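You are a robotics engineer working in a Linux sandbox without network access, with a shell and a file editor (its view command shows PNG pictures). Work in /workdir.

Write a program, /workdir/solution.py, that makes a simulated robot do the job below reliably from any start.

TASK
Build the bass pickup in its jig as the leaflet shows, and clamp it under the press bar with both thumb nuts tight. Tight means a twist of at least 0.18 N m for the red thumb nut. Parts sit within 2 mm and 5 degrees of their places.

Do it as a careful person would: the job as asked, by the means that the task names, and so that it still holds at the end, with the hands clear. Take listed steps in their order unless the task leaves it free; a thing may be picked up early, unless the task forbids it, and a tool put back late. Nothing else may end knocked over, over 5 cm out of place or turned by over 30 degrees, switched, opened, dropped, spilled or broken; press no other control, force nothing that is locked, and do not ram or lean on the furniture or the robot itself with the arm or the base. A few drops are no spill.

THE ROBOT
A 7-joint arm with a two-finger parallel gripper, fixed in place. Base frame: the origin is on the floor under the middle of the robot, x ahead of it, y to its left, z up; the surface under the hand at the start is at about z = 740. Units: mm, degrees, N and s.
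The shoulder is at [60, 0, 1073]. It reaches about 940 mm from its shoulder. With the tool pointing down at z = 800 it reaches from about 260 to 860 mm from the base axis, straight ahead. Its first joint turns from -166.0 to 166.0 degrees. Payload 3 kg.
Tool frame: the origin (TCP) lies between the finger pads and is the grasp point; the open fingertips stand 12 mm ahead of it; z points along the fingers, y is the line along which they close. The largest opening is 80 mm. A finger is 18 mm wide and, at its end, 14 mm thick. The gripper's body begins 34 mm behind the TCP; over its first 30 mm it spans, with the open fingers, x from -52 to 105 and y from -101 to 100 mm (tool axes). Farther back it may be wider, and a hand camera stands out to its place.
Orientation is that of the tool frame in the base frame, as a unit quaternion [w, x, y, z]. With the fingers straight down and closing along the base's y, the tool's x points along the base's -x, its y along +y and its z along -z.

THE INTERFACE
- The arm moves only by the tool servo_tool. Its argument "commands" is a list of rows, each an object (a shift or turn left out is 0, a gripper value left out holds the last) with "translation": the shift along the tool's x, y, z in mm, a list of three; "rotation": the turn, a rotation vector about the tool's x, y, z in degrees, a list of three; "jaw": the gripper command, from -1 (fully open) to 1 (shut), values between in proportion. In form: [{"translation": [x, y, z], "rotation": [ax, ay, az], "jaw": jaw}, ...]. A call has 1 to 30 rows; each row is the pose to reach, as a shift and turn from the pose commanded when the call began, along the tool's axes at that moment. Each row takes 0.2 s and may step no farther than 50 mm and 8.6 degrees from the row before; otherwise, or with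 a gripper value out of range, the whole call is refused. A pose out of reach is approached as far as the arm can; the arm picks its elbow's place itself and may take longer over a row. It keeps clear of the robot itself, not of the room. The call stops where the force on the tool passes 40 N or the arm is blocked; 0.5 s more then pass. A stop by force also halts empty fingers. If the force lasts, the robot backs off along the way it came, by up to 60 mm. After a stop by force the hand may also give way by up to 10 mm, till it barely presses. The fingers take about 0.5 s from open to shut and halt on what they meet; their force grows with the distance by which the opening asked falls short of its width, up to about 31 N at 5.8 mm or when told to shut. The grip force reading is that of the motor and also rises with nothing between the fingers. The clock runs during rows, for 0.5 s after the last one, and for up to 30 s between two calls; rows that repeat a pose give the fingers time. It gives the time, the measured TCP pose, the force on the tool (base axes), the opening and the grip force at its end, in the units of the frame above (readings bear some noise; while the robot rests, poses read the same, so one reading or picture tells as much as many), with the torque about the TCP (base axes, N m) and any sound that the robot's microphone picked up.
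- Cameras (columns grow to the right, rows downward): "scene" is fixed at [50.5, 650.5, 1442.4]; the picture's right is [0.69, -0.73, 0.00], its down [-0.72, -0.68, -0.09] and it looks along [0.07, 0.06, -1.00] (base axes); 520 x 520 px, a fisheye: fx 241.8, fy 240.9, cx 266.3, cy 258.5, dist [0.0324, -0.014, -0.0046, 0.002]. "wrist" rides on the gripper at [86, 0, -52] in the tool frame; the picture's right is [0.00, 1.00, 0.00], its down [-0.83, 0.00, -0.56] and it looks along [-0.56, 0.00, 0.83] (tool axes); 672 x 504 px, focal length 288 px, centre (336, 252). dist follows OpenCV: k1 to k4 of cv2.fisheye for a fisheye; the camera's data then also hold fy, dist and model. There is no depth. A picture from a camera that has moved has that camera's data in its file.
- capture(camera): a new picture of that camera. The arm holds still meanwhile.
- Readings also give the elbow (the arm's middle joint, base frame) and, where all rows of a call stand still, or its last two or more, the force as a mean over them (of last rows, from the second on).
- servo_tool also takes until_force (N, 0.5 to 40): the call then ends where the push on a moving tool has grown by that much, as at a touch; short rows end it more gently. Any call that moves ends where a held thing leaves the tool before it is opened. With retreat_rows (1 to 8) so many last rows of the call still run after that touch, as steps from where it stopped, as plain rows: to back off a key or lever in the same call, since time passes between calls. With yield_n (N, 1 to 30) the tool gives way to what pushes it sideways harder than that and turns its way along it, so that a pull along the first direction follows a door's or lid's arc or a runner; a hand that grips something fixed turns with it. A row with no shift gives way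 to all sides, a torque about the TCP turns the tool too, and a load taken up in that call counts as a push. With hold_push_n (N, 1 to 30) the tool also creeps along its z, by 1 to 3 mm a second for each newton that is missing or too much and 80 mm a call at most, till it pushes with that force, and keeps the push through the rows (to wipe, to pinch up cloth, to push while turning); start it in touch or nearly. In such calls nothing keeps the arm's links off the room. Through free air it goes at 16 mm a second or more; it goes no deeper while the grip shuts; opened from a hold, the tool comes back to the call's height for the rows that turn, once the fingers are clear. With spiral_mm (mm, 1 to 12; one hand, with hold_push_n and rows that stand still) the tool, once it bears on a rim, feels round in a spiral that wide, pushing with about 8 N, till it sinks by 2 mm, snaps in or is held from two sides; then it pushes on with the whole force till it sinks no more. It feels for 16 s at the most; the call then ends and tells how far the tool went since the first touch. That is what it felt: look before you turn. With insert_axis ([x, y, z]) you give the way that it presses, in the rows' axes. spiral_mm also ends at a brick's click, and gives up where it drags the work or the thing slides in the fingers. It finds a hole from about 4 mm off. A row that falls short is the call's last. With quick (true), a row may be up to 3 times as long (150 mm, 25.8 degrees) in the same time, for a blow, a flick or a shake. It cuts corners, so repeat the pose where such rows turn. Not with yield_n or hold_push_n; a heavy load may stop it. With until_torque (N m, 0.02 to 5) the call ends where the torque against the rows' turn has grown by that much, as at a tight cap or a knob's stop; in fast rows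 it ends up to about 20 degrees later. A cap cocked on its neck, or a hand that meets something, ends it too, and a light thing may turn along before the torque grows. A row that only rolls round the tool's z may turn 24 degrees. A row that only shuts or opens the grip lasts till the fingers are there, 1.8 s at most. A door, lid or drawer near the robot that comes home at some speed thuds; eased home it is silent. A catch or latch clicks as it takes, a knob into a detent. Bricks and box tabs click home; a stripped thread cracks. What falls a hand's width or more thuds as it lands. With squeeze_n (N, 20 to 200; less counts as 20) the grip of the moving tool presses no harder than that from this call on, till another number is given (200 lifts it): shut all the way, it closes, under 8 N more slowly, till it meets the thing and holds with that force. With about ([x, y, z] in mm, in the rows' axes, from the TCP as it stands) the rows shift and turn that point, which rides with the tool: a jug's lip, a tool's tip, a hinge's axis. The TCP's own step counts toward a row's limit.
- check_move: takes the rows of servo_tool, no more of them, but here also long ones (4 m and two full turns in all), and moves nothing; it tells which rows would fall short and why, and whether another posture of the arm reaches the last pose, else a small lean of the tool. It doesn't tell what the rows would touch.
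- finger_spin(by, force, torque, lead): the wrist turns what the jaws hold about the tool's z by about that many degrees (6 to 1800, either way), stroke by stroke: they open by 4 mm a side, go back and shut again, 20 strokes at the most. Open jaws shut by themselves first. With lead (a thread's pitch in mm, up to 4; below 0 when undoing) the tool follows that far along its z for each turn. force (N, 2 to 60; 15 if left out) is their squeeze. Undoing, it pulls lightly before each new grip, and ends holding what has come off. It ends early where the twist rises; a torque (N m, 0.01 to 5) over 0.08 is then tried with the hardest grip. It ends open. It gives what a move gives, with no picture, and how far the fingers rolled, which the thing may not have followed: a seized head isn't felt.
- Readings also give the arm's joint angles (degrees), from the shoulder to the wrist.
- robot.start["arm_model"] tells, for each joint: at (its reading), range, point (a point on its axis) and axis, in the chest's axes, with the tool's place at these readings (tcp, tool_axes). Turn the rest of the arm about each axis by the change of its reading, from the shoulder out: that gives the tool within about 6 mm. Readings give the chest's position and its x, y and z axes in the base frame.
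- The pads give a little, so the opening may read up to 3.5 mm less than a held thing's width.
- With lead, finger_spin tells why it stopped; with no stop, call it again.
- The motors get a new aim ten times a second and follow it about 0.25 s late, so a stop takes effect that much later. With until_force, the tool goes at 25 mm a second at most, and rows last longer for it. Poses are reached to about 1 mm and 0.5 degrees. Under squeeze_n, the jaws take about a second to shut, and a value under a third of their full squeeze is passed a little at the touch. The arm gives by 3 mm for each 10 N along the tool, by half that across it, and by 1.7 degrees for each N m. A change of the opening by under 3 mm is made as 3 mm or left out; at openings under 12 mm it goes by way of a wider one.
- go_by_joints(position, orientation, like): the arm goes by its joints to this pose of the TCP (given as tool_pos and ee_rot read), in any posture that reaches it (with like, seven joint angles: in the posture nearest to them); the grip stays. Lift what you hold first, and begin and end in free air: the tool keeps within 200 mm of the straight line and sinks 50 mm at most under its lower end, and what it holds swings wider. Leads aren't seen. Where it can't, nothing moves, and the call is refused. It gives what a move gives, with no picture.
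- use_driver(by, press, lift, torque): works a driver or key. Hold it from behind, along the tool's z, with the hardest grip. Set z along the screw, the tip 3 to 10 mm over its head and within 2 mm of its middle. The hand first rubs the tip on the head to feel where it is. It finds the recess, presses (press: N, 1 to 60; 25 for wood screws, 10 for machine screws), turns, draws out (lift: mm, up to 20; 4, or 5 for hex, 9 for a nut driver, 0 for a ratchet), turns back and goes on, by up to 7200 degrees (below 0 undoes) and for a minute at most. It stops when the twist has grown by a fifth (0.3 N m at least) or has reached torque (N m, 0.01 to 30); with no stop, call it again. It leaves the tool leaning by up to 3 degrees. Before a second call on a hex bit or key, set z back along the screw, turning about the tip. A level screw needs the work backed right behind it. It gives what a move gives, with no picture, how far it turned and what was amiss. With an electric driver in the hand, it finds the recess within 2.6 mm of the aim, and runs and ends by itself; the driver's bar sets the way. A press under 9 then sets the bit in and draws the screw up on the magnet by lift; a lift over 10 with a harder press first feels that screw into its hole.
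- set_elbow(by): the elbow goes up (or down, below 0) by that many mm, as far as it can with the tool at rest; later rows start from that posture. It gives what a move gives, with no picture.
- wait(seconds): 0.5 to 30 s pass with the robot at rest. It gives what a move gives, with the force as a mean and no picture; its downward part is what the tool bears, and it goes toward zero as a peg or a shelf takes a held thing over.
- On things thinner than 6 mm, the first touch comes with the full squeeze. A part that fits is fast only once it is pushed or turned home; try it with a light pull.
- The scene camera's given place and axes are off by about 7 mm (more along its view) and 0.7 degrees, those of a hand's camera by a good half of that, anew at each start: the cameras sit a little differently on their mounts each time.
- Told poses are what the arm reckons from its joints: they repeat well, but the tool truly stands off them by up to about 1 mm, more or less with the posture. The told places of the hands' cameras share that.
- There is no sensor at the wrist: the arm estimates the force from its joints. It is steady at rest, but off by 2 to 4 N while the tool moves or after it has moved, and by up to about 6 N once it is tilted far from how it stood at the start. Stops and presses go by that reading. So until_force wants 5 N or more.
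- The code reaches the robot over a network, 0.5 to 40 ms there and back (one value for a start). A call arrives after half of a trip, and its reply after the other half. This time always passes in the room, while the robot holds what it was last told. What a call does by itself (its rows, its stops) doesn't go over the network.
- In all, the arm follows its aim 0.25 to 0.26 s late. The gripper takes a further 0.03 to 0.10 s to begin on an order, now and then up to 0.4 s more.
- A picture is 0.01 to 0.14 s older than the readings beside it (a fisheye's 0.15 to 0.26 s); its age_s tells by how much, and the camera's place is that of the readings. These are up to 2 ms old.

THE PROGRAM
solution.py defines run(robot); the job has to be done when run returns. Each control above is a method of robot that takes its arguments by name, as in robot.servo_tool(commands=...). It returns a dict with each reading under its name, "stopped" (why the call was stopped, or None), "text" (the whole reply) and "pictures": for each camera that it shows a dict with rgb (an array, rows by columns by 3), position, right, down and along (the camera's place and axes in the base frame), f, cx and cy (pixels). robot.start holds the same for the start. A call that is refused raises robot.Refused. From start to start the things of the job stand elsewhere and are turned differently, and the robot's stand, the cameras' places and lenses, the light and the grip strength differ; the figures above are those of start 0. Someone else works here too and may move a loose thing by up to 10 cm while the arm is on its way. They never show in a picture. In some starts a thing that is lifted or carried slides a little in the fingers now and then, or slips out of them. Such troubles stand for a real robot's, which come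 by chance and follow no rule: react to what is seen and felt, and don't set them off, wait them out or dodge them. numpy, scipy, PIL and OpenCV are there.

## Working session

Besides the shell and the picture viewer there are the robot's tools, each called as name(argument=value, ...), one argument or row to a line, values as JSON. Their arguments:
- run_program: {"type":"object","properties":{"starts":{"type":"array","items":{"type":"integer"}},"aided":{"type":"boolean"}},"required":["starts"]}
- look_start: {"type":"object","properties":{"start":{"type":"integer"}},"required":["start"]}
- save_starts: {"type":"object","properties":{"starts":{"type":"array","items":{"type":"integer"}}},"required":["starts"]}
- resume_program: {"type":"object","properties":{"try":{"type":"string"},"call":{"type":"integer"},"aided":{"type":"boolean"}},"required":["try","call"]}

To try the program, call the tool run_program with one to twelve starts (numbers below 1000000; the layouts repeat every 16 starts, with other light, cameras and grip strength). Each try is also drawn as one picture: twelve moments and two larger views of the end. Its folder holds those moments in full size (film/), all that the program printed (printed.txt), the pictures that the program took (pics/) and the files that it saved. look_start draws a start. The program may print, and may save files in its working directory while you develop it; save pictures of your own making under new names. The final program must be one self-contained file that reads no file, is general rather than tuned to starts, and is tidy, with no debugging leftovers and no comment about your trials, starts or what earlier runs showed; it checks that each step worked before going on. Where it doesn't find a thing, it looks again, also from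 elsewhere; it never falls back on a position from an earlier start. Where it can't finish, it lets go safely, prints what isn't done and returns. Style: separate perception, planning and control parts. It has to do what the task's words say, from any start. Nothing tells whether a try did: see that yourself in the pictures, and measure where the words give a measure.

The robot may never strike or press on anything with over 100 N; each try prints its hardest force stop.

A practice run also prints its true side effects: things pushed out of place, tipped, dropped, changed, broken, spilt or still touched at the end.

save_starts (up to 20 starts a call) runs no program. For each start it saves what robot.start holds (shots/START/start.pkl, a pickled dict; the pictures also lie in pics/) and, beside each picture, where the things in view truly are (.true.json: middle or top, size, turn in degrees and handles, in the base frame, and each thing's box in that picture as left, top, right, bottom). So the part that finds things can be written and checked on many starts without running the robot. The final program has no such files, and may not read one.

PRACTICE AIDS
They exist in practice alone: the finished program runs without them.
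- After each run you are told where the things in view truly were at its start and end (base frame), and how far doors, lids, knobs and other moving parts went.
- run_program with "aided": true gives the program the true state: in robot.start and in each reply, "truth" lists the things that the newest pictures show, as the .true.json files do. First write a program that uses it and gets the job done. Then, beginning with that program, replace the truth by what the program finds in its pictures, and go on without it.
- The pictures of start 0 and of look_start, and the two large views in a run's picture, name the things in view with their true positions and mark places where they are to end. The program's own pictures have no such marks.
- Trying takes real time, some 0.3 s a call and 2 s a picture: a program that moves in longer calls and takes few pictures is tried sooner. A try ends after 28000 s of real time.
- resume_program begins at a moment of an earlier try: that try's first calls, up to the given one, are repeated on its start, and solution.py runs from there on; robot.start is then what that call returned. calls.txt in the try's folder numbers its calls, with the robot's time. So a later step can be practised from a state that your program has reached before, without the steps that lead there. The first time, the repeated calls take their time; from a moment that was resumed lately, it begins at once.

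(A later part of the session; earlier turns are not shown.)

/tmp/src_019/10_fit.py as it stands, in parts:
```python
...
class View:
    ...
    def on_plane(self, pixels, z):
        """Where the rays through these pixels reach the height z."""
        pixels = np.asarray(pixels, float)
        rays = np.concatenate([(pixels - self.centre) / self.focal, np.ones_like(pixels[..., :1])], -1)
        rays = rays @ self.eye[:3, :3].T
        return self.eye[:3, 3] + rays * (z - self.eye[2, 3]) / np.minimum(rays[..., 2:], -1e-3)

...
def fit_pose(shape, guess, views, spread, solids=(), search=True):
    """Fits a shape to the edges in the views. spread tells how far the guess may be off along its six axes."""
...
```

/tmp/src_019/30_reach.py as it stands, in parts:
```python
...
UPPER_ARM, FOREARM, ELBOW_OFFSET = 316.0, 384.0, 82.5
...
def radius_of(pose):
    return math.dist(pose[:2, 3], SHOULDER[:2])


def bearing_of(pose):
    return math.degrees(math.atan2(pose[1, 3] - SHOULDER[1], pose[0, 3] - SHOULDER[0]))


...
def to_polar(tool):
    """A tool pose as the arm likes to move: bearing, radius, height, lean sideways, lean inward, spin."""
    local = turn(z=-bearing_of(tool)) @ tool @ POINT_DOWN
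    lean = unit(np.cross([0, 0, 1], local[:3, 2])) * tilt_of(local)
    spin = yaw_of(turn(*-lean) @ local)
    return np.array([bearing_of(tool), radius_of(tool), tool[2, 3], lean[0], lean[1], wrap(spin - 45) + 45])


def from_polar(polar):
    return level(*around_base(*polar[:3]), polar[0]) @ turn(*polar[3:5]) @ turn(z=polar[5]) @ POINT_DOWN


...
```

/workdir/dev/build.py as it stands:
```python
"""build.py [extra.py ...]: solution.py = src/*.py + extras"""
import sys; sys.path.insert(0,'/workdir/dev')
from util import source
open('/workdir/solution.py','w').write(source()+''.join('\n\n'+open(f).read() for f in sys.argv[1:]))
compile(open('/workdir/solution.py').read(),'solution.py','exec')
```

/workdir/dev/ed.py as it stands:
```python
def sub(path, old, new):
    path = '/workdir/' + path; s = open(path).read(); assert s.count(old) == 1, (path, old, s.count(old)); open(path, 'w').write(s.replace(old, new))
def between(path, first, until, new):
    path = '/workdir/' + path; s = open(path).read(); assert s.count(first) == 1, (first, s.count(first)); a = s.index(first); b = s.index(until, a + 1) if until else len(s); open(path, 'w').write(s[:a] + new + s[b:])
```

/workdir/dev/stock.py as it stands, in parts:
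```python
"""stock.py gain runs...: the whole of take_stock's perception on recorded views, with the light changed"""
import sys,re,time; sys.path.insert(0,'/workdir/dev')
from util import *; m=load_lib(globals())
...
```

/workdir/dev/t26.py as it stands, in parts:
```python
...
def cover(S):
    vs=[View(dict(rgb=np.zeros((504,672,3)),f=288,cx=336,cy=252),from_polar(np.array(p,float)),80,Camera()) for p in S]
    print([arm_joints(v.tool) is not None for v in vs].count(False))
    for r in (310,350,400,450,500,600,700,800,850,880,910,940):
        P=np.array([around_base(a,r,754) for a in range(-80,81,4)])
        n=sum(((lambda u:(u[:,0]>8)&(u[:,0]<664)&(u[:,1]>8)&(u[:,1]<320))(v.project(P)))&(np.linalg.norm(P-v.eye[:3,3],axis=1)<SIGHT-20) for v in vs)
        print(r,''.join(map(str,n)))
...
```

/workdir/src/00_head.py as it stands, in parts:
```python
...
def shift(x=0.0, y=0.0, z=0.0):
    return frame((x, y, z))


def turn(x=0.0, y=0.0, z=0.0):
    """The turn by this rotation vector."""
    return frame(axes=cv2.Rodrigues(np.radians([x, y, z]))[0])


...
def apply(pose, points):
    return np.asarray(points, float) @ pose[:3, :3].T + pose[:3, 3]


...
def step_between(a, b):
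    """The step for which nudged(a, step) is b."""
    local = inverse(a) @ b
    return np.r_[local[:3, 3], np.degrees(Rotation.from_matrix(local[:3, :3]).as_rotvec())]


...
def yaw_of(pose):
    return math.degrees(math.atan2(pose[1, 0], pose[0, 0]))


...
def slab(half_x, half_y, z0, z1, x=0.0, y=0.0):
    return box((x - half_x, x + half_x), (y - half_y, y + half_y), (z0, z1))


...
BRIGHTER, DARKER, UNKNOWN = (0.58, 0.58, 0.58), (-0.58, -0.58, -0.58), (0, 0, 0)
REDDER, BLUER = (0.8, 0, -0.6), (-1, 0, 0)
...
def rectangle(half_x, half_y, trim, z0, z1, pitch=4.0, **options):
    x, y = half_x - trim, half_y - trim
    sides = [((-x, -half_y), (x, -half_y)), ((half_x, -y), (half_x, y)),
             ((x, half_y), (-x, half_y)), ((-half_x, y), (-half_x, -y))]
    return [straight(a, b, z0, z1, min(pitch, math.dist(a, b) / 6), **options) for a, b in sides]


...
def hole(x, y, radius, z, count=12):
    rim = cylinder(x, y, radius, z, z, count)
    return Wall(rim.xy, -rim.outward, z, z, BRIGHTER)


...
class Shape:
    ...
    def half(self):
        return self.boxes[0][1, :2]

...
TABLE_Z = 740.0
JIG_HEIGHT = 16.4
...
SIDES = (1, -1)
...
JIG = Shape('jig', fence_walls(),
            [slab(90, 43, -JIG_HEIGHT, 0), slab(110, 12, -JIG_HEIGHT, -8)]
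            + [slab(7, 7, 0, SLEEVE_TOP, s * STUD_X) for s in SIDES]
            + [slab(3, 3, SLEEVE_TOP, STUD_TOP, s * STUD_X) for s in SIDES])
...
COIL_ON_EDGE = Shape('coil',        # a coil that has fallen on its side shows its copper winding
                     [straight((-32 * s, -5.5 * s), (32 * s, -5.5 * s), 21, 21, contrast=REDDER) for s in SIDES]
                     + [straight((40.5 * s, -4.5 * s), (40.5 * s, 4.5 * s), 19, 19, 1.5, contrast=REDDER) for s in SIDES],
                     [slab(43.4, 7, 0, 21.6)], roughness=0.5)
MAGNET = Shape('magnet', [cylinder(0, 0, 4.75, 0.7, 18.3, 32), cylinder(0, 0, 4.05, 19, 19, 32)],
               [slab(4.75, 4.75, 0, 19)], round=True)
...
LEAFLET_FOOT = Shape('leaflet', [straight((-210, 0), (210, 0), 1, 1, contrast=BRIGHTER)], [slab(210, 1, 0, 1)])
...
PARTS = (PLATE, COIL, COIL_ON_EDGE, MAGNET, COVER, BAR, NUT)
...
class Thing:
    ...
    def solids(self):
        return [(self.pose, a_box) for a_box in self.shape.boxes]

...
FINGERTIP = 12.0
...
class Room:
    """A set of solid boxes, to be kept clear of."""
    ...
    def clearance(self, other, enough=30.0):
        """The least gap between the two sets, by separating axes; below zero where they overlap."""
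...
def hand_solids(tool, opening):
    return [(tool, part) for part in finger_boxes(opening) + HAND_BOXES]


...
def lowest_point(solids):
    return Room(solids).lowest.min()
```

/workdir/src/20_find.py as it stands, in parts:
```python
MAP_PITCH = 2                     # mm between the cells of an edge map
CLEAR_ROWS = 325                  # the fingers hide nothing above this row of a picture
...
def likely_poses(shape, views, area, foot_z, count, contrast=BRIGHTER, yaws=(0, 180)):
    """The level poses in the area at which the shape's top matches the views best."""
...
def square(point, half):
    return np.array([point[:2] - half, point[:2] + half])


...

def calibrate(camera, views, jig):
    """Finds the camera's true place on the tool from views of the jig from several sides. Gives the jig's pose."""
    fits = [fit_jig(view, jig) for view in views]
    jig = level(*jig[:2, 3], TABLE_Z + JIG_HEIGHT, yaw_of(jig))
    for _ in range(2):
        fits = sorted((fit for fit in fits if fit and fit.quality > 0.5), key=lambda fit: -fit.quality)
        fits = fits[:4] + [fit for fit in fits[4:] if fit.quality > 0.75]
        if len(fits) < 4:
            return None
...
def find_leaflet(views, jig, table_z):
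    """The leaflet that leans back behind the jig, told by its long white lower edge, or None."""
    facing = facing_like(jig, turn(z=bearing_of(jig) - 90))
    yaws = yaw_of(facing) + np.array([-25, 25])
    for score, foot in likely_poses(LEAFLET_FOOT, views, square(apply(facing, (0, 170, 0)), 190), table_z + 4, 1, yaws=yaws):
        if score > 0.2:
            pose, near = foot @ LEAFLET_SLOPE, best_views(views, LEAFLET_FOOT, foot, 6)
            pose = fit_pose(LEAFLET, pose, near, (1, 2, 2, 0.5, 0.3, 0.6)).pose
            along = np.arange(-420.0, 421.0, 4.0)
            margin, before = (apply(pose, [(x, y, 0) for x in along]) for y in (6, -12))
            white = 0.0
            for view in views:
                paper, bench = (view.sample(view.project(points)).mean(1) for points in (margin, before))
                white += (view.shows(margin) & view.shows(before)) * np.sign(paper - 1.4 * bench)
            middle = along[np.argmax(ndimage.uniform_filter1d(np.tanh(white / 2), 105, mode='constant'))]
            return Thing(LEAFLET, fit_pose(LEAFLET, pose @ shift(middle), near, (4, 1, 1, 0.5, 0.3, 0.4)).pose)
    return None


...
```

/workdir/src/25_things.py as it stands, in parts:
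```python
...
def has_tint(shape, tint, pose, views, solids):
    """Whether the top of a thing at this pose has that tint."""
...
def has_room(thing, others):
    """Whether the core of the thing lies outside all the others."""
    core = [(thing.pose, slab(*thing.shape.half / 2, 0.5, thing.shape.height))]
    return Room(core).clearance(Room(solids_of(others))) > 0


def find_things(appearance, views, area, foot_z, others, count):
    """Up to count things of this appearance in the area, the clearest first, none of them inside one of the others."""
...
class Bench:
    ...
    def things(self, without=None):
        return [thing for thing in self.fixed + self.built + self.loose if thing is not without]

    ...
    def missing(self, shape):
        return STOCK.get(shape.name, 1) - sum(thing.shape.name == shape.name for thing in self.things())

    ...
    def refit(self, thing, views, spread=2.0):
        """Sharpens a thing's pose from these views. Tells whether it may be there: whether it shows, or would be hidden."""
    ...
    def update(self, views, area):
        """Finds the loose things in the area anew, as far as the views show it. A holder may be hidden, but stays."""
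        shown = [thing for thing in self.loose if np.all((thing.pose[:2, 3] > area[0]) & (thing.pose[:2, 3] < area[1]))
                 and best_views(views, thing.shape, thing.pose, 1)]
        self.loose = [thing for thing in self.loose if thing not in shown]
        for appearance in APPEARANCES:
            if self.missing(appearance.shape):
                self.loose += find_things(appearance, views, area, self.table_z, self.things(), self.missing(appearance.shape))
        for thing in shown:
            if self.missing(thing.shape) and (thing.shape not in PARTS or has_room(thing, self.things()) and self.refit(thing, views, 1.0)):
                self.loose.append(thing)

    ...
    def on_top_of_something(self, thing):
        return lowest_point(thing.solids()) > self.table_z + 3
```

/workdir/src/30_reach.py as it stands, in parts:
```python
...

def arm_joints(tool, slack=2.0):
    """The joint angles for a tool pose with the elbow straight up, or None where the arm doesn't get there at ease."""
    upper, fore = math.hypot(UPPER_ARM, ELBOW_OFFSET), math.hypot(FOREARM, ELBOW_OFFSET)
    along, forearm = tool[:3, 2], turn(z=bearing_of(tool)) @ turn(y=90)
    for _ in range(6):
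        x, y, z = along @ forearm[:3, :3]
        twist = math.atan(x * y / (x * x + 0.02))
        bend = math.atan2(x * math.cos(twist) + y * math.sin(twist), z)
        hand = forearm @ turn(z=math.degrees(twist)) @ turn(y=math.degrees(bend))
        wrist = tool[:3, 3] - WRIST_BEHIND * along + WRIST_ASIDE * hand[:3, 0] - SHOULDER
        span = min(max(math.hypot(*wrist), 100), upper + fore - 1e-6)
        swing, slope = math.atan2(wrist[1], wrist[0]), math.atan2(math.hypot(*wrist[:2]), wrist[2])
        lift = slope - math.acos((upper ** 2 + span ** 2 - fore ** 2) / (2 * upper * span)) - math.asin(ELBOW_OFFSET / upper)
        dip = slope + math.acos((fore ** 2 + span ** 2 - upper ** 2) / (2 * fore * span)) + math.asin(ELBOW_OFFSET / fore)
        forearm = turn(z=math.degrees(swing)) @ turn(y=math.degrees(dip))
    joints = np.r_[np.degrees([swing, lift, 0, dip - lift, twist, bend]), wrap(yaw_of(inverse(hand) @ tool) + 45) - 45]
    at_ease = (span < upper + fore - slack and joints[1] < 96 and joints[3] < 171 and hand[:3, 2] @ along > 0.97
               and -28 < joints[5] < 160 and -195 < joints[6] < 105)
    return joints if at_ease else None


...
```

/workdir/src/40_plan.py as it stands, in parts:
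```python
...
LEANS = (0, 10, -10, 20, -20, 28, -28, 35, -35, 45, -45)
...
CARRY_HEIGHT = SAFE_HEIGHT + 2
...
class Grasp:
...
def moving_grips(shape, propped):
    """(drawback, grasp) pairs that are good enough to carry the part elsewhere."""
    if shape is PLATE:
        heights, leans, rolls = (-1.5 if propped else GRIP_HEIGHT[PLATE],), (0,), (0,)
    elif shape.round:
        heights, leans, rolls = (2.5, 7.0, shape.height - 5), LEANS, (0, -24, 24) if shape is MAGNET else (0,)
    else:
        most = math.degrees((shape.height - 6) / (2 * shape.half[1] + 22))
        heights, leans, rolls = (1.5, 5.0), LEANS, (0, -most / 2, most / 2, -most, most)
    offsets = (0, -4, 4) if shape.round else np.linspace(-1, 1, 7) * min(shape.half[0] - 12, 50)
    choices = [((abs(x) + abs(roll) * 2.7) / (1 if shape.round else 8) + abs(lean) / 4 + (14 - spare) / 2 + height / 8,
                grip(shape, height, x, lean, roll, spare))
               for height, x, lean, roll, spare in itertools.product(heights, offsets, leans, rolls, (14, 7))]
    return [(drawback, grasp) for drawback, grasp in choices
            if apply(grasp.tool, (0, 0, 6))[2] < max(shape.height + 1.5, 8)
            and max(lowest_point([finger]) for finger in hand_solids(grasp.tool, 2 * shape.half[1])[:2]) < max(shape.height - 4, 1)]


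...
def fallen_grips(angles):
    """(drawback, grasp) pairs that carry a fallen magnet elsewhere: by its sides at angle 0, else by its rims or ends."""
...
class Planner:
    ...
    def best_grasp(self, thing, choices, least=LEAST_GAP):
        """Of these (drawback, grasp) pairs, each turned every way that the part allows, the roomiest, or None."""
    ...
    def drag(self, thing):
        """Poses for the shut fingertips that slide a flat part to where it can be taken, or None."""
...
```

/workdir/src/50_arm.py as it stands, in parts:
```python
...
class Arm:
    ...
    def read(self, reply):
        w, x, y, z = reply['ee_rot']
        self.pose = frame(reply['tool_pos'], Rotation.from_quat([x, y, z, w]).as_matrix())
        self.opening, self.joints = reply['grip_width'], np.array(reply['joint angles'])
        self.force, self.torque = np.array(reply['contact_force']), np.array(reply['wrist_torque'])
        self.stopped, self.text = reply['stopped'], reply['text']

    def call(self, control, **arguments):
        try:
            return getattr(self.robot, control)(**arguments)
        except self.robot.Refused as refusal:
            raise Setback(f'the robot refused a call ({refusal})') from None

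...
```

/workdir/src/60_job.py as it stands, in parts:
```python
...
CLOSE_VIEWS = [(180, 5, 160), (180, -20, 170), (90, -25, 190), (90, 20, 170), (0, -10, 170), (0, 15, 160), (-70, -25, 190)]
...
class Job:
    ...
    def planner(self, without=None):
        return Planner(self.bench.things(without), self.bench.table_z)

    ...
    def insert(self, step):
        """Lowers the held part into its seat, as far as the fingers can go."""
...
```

```bash
cd /workdir; awk 'length>120{print substr(FILENAME,5,2)":"FNR": "$0}' src/*.py
```

```text
00:208:                      + [straight((40.5 * s, -4.5 * s), (40.5 * s, 4.5 * s), 19, 19, 1.5, contrast=REDDER) for s in SIDES],
00:218: LYING_MAGNET = Shape('magnet', rectangle(9, 3.2, 0.5, 7, 7, contrast=BRIGHTER), [slab(9.5, 4.75, 0, 9.5)], roughness=0.8)
00:231:                rectangle(72, 38, 4, 0, 16.5, 6) + [hole(x, s * 20, 5.2, 16.5) for x in (-54, -18, 18, 54) for s in SIDES],
10:129:         profile = sum(self.view.sample(line + side * self.along[:, None], smooth=cv2.INTER_CUBIC) for side in (-1, 0, 1))
20:32:         xx, yy, xy = (gx * gx) @ np.ones(3, np.float32), (gy * gy) @ np.ones(3, np.float32), (gx * gy) @ np.ones(3, np.float32)
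20:34:         total[first[1]:last[1], first[0]:last[0]] += np.dstack([sx * signed, sy * signed, (xx - yy) * doubled, 2 * xy * doubled, weight])
20:35:     return cv2.resize(total[..., :4] / (total[..., 4:] + 0.03), tuple(size // MAP_PITCH), interpolation=cv2.INTER_AREA), low
20:45:         values = np.c_[-nx, -ny, zero, zero] if any(wall.contrast) else np.c_[zero, zero, nx * nx - ny * ny, 2 * nx * ny]
20:82:     area = square(view.on_plane((view.centre[0], CLEAR_ROWS / 2), TABLE_Z), 280) if near is None else square(near[:3, 3], 30)
20:130:     for score, foot in likely_poses(LEAFLET_FOOT, views, square(apply(facing, (0, 170, 0)), 190), table_z + 4, 1, yaws=yaws):
25:35:     return all(low < value < high for value, (low, high) in zip(((red + green + blue) / 3, red - green, green - blue), tint))
25:77:         if len(near) > 1 and radius_of(guess) > 300 and (plain_to_see or has_tint(outline, appearance.tint, guess, near, solids)):
25:103:             if score < 0.22 or Room([(guess, beneath)]).clearance(room) > 0 or Room([(guess, crown)]).clearance(room) < -3:
25:121:     fits = [fit_pose(shape, view.tool @ shift(z=6) @ turn(y=angle) @ shift(z=-6) @ held.pose, [view], (2.5, 0.5, 2.5, 2, 3, spin))
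25:150:         """Sharpens a thing's pose from these views. Tells whether it may be there: whether it shows, or would be hidden."""
25:165:                 self.loose += find_things(appearance, views, area, self.table_z, self.things(), self.missing(appearance.shape))
25:167:             if self.missing(thing.shape) and (thing.shape not in PARTS or has_room(thing, self.things()) and self.refit(thing, views, 1.0)):
30:49:         lift = slope - math.acos((upper ** 2 + span ** 2 - fore ** 2) / (2 * upper * span)) - math.asin(ELBOW_OFFSET / upper)
30:50:         dip = slope + math.acos((fore ** 2 + span ** 2 - upper ** 2) / (2 * fore * span)) + math.asin(ELBOW_OFFSET / fore)
40:57:             and max(lowest_point([finger]) for finger in hand_solids(grasp.tool, 2 * shape.half[1])[:2]) < max(shape.height - 4, 1)]
40:70:     """(drawback, grasp) pairs that carry a fallen magnet elsewhere: by its sides at angle 0, else by its rims or ends."""
40:72:     for angle, lean, height, x, spare in itertools.product(angles, LEANS[:7], (0.8, 2.4), np.arange(-9, 10, 1.5), (14, 7)):
40:76:         if depth < FINGERTIP - 1.7 and abs(aside) < (9.1 if max(along, across) > 0.96 else 6.5) and (angle == 0 or spare == 7):
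40:77:             grips.append((abs(x) + abs(lean) / 4 + 2 * height + (14 - spare) / 2, Grasp(tool, 19 * across + 9.5 * along + spare)))
40:82:     """(drawback, grasp) pairs for a propped-up part with the hand upright, where its raised edge is still on the pad."""
40:87:             if apply(thing.pose, [(grasp.tool[0, 3], side * shape.half[1], 0) for side in SIDES])[:, 2].max() < table_z + 17]
40:154:         return gap if gap > 0 and -105 < to_polar(tool)[5] < 195 and all(arm_joints(pose) is not None for pose in column) else -1.0
40:178:             return self.best_grasp(thing, fallen_grips((0,)), least) or self.best_grasp(thing, fallen_grips(range(15, 170, 5)), least)
40:201:         """Poses from start to goal: up, round the base and down, if possible with the arm at ease all the way. Or None."""
40:208:         gaps, radii, heights = ((5, 0), (1.2, -8), (1.2, 8)), (math.inf, 760, 700, 600, 500), (CARRY_HEIGHT, 45, 75, 130)
40:209:         for (least, aside), radius, height, upright in itertools.product(gaps, radii, heights, ((), (2,), (3,), (2, 3))):
40:244:             for spot in sorted(spots, key=lambda spot: np.linalg.norm(step_between(tool @ held.pose, spot @ released)[3:])):
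40:278:         for grasp_at, least, farthest in ((self.fitting_grasp, 5, 775), (self.moving_grasp, 5, 850), (self.moving_grasp, 3, 850)):
40:290:         """Poses for the shut fingertips that draw the top of a coil on its edge sideways until it falls flat, or None."""
40:332:         poses = thing.shape not in (MAGNET, COIL_ON_EDGE) and not bench.on_top_of_something(thing) and planner.drag(thing)
50:120:         self.read(self.call('go_by_joints', position=pose[:3, 3].tolist(), orientation=[w, x, y, z], like=arm_joints(pose).tolist()))
60:27: CLOSE_VIEWS = [(180, 5, 160), (180, -20, 170), (90, -25, 190), (90, 20, 170), (0, -10, 170), (0, 15, 160), (-70, -25, 190)]
60:112:         close = self.look_from([looking_at(rough[:3, 3], bearing_of(rough) + yaw, lean, away) for yaw, lean, away in CLOSE_VIEWS])
60:119:         """Brings what is known of the things round this place up to date. Gives the views and the area that they cover."""
60:122:             spots = [from_polar([bearing_of(place), min(radius_of(place), 760) - inward, self.bench.table_z + 190, 0, 0, spin])
60:305:             flat = fit_pose(shape, self.drift @ seat, [view], (0.3, 0.3, 0, 0, 0, 0 if shape.round else 0.3), solids, search=False)
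```

```bash
cd /workdir; export OMP_NUM_THREADS=1; cp -r src /tmp/src_before_wrap; python3 - <<'EOF'
import sys; sys.path.insert(0,'/workdir/dev')
from ed import *
f='src/00_head.py'
sub(f,'''-4.5 * s), (40.5 * s, 4.5 * s), 19, 19, 1.5, contrast=REDDER) for s in SIDES],''','''-4.5 * s), (40.5 * s, 4.5 * s), 19, 19, 1.5, contrast=REDDER)
                        for s in SIDES],''')
sub(f,'''contrast=BRIGHTER), [slab(9.5, 4.75, 0, 9.5)], roughness=0.8)''','''contrast=BRIGHTER),
                     [slab(9.5, 4.75, 0, 9.5)], roughness=0.8)''')
sub(f,'''rectangle(72, 38, 4, 0, 16.5, 6) + [hole(''','''rectangle(72, 38, 4, 0, 16.5, 6)
               + [hole(''')
f='src/10_fit.py'
sub(f,'''smooth=cv2.INTER_CUBIC) for side in (-1, 0, 1))''','''smooth=cv2.INTER_CUBIC)
                      for side in (-1, 0, 1))''')
f='src/20_find.py'
sub(f,'''(gx * gx) @ np.ones(3, np.float32), (gy * gy) @ np.ones(3, np.float32), (gx * gy) @ np.ones(3, np.float32)''','''(product @ np.ones(3, np.float32) for product in (gx * gx, gy * gy, gx * gy))''')
sub(f,'''        total[first[1]:last[1], first[0]:last[0]] += np.dstack([sx * signed, sy * signed, (xx - yy) * doubled, 2 * xy * doubled, weight])
    return cv2.resize(total[..., :4] / (total[..., 4:] + 0.03), tuple(size // MAP_PITCH), interpolation=cv2.INTER_AREA), low
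''','''        layers = [sx * signed, sy * signed, (xx - yy) * doubled, 2 * xy * doubled, weight]
        total[first[1]:last[1], first[0]:last[0]] += np.dstack(layers)
    mean = total[..., :4] / (total[..., 4:] + 0.03)
    return cv2.resize(mean, tuple(size // MAP_PITCH), interpolation=cv2.INTER_AREA), low
''')
sub(f,'''        values = np.c_[-nx, -ny, zero, zero] if any(wall.contrast) else np.c_[zero, zero, nx * nx - ny * ny, 2 * nx * ny]
''','''        signed, doubled = np.c_[-nx, -ny, zero, zero], np.c_[zero, zero, nx * nx - ny * ny, 2 * nx * ny]
        values = signed if any(wall.contrast) else doubled
''')
between(f,'''    area = square(view.on_plane''','''def calibrate''','''    if near is None:
        area, good, shown = square(view.on_plane((view.centre[0], CLEAR_ROWS / 2), TABLE_Z), 280), 0.75, 0.6
    else:
        area, good, shown = square(near[:3, 3], 30), 0.5, 0.4
    for _, pose in likely_poses(JIG, [view], area, TABLE_Z + JIG_HEIGHT, 1, contrast=(-0.7, 0, 0.7)):
        fit = fit_pose(JIG, pose, [view], (2, 2, 6, 0.5, 0.5, 2), Thing(JIG, pose).solids()[2:])
        if fit.quality > good and fit.share > shown:
            return fit
    return None


''')
sub(f,'''    yaws = yaw_of(facing) + np.array([-25, 25])
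    for score, foot in likely_poses(LEAFLET_FOOT, views, square(apply(facing, (0, 170, 0)), 190), table_z + 4, 1, yaws=yaws):''','''    area, yaws = square(apply(facing, (0, 170, 0)), 190), yaw_of(facing) + np.array([-25, 25])
    for score, foot in likely_poses(LEAFLET_FOOT, views, area, table_z + 4, 1, yaws=yaws):''')
f='src/25_things.py'
sub(f,'''    return all(low < value < high for value, (low, high) in zip(((red + green + blue) / 3, red - green, green - blue), tint))''','''    seen = (red + green + blue) / 3, red - green, green - blue
    return all(low < value < high for value, (low, high) in zip(seen, tint))''')
sub(f,'''        if len(near) > 1 and radius_of(guess) > 300 and (plain_to_see or has_tint(outline, appearance.tint, guess, near, solids)):''','''        if (len(near) > 1 and radius_of(guess) > 300
                and (plain_to_see or has_tint(outline, appearance.tint, guess, near, solids))):''')
sub(f,'''            if score < 0.22 or Room([(guess, beneath)]).clearance(room) > 0 or Room([(guess, crown)]).clearance(room) < -3:''','''            if (score < 0.22 or Room([(guess, beneath)]).clearance(room) > 0
                    or Room([(guess, crown)]).clearance(room) < -3):''')
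sub(f,'''    fits = [fit_pose(shape, view.tool @ shift(z=6) @ turn(y=angle) @ shift(z=-6) @ held.pose, [view], (2.5, 0.5, 2.5, 2, 3, spin))
            for angle in (0, 8, -8, 16, -16, 26, -26) if near.quality < 0.65]''','''    swivels = [shift(z=6) @ turn(y=angle) @ shift(z=-6) for angle in (0, 8, -8, 16, -16, 26, -26)]
    fits = [fit_pose(shape, view.tool @ swivel @ held.pose, [view], (2.5, 0.5, 2.5, 2, 3, spin))
            for swivel in swivels if near.quality < 0.65]''')
sub(f,'''Tells whether it may be there: whether it shows, or would be hidden."""''','''Tells whether it may be there: it shows, or would be hidden."""''')
sub(f,'''            if self.missing(appearance.shape):
                self.loose += find_things(appearance, views, area, self.table_z, self.things(), self.missing(appearance.shape))''','''            count = self.missing(appearance.shape)
            if count:
                self.loose += find_things(appearance, views, area, self.table_z, self.things(), count)''')
sub(f,'''            if self.missing(thing.shape) and (thing.shape not in PARTS or has_room(thing, self.things()) and self.refit(thing, views, 1.0)):''','''            if self.missing(thing.shape) and (thing.shape not in PARTS
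                                              or has_room(thing, self.things()) and self.refit(thing, views, 1.0)):''')
f='src/30_reach.py'
sub(f,'''        lift = slope - math.acos((upper ** 2 + span ** 2 - fore ** 2) / (2 * upper * span)) - math.asin(ELBOW_OFFSET / upper)
        dip = slope + math.acos((fore ** 2 + span ** 2 - upper ** 2) / (2 * fore * span)) + math.asin(ELBOW_OFFSET / fore)
''','''        lift, dip = slope - link_angle(upper, fore, span), slope + link_angle(fore, upper, span)
''')
sub(f,'''def arm_joints(''','''def link_angle(link, other, span):
    """The angle, in radians, between a link's own axis and the line from the shoulder to the wrist."""
    return math.acos((link ** 2 + span ** 2 - other ** 2) / (2 * link * span)) + math.asin(ELBOW_OFFSET / link)


def arm_joints(''')
f='src/40_plan.py'
sub(f,'''    return [(drawback, grasp) for drawback, grasp in choices
            if apply(grasp.tool, (0, 0, 6))[2] < max(shape.height + 1.5, 8)
            and max(lowest_point([finger]) for finger in hand_solids(grasp.tool, 2 * shape.half[1])[:2]) < max(shape.height - 4, 1)]''','''    return [(drawback, grasp) for drawback, grasp in choices
            if apply(grasp.tool, (0, 0, 6))[2] < max(shape.height + 1.5, 8)
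            and Room(hand_solids(grasp.tool, 2 * shape.half[1])[:2]).lowest.max() < max(shape.height - 4, 1)]''')
sub(f,'''pairs that carry a fallen magnet elsewhere: by its sides at angle 0, else by its rims or ends."""
    grips = []
    for angle, lean, height, x, spare in itertools.product(angles, LEANS[:7], (0.8, 2.4), np.arange(-9, 10, 1.5), (14, 7)):''','''pairs that carry a fallen magnet: by its sides at angle 0, else by its rims or ends."""
    grips, offsets = [], np.arange(-9, 10, 1.5)
    for angle, lean, height, x, spare in itertools.product(angles, LEANS[:7], (0.8, 2.4), offsets, (14, 7)):''')
sub(f,'''        if depth < FINGERTIP - 1.7 and abs(aside) < (9.1 if max(along, across) > 0.96 else 6.5) and (angle == 0 or spare == 7):
            grips.append((abs(x) + abs(lean) / 4 + 2 * height + (14 - spare) / 2, Grasp(tool, 19 * across + 9.5 * along + spare)))''','''        on_the_pads = depth < FINGERTIP - 1.7 and abs(aside) < (9.1 if max(along, across) > 0.96 else 6.5)
        if on_the_pads and (angle == 0 or spare == 7):
            drawback = abs(x) + abs(lean) / 4 + 2 * height + (14 - spare) / 2
            grips.append((drawback, Grasp(tool, 19 * across + 9.5 * along + spare)))''')
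sub(f,'''pairs for a propped-up part with the hand upright, where its raised edge is still on the pad."""''','''pairs for a propped-up part with the hand upright and the raised edge still on the pad."""''')
sub(f,'''            if apply(thing.pose, [(grasp.tool[0, 3], side * shape.half[1], 0) for side in SIDES])[:, 2].max() < table_z + 17]''','''            if all(apply(thing.pose, (grasp.tool[0, 3], side * shape.half[1], 0))[2] < table_z + 17 for side in SIDES)]''')
sub(f,'''        return gap if gap > 0 and -105 < to_polar(tool)[5] < 195 and all(arm_joints(pose) is not None for pose in column) else -1.0''','''        if gap > 0 and -105 < to_polar(tool)[5] < 195 and all(arm_joints(pose) is not None for pose in column):
            return gap
        return -1.0''')
sub(f,'''fallen_grips((0,)), least) or self.best_grasp(thing, fallen_grips(range(15, 170, 5)), least)''','''fallen_grips((0,)), least)
                    or self.best_grasp(thing, fallen_grips(range(15, 170, 5)), least))''')
sub(f,'''            return self.best_grasp(thing, fallen_grips((0,))''','''            return (self.best_grasp(thing, fallen_grips((0,))''')
sub(f,'''up, round the base and down, if possible with the arm at ease all the way. Or None."""''','''up, round the base and down, if possible with the arm at ease. Or None."""''')
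sub(f,'''        gaps, radii, heights = ((5, 0), (1.2, -8), (1.2, 8)), (math.inf, 760, 700, 600, 500), (CARRY_HEIGHT, 45, 75, 130)
        for (least, aside), radius, height, upright in itertools.product(gaps, radii, heights, ((), (2,), (3,), (2, 3))):''','''        gaps, radii = ((5, 0), (1.2, -8), (1.2, 8)), (math.inf, 760, 700, 600, 500)
        heights, upright_stops = (CARRY_HEIGHT, 45, 75, 130), ((), (2,), (3,), (2, 3))
        for (least, aside), radius, height, upright in itertools.product(gaps, radii, heights, upright_stops):''')
sub(f,'''            for spot in sorted(spots, key=lambda spot: np.linalg.norm(step_between(tool @ held.pose, spot @ released)[3:])):''','''            spots.sort(key=lambda spot: np.linalg.norm(step_between(tool @ held.pose, spot @ released)[3:]))
            for spot in spots:''')
sub(f,'''        for grasp_at, least, farthest in ((self.fitting_grasp, 5, 775), (self.moving_grasp, 5, 850), (self.moving_grasp, 3, 850)):''','''        aims = (self.fitting_grasp, 5, 775), (self.moving_grasp, 5, 850), (self.moving_grasp, 3, 850)
        for grasp_at, least, farthest in aims:''')
sub(f,'''draw the top of a coil on its edge sideways until it falls flat, or None."""''','''draw the top of a coil on its edge aside until it falls flat, or None."""''')
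sub(f,'''        poses = thing.shape not in (MAGNET, COIL_ON_EDGE) and not bench.on_top_of_something(thing) and planner.drag(thing)''','''        can_slide = thing.shape not in (MAGNET, COIL_ON_EDGE) and not bench.on_top_of_something(thing)
        poses = can_slide and planner.drag(thing)''')
sub('src/50_arm.py','''        self.read(self.call('go_by_joints', position=pose[:3, 3].tolist(), orientation=[w, x, y, z], like=arm_joints(pose).tolist()))''','''        position, like = pose[:3, 3].tolist(), arm_joints(pose).tolist()
        self.read(self.call('go_by_joints', position=position, orientation=[w, x, y, z], like=like))''')
f='src/60_job.py'
sub(f,'''(90, 20, 170), (0, -10, 170)''','''(90, 20, 170),
               (0, -10, 170)''')
sub(f,'''lean, away) for yaw, lean, away in CLOSE_VIEWS])''','''lean, away)
                                for yaw, lean, away in CLOSE_VIEWS])''')
sub(f,'''Gives the views and the area that they cover."""
        poses = []''','''Gives the views and the area they cover."""
        poses, radius, z = [], min(radius_of(place), 760), self.bench.table_z + 190''')
sub(f,'''            spots = [from_polar([bearing_of(place), min(radius_of(place), 760) - inward, self.bench.table_z + 190, 0, 0, spin])
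                     for inward in (0, 50, 100)]''','''            spots = [from_polar([bearing_of(place), radius - inward, z, 0, 0, spin]) for inward in (0, 50, 100)]''')
sub(f,'''            flat = fit_pose(shape, self.drift @ seat, [view], (0.3, 0.3, 0, 0, 0, 0 if shape.round else 0.3), solids, search=False)''','''            spread = (0.3, 0.3, 0, 0, 0, 0 if shape.round else 0.3)
            flat = fit_pose(shape, self.drift @ seat, [view], spread, solids, search=False)''')
EOF
awk 'length>120{print substr(FILENAME,5,2)":"FNR": "$0}' src/*.py; python3 dev/build.py; python3 dev/stock.py 1 runs/029_start137 & timeout 100 python3 dev/sim.py fallen 1 5 | cut -c1-150; timeout 100 python3 dev/sim.py real 0 4 | cut -c1-150; wait
```

```text
1 1 ok  3s 
2 2 ok  5s move magn_X; move magn_; move magn_; move magn_
3 3 ok  5s move coil; move magn_; move magn_X; move magn_; move pres
4 4 ok  3s move coil; move magn
0 0 ok  4s drag base 88 0s; move magn
1 1 ok  3s move pres
2 2 ok  4s move base; move coil; move cove; move pres
3 3 ok  3s move coil; move magn; move cove
029_start137 9 1.0 first 0 1 n 5 spread 14 [644.8 300.4 756.4] leaf [805.8 372.1 745.8] -95   
```

```bash
cd /workdir; python3 dev/build.py; grep -c "log(\|pickle\|open(" solution.py; wc -l solution.py; cp solution.py dev/final_a.py
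```

```text
2
1888 solution.py
```

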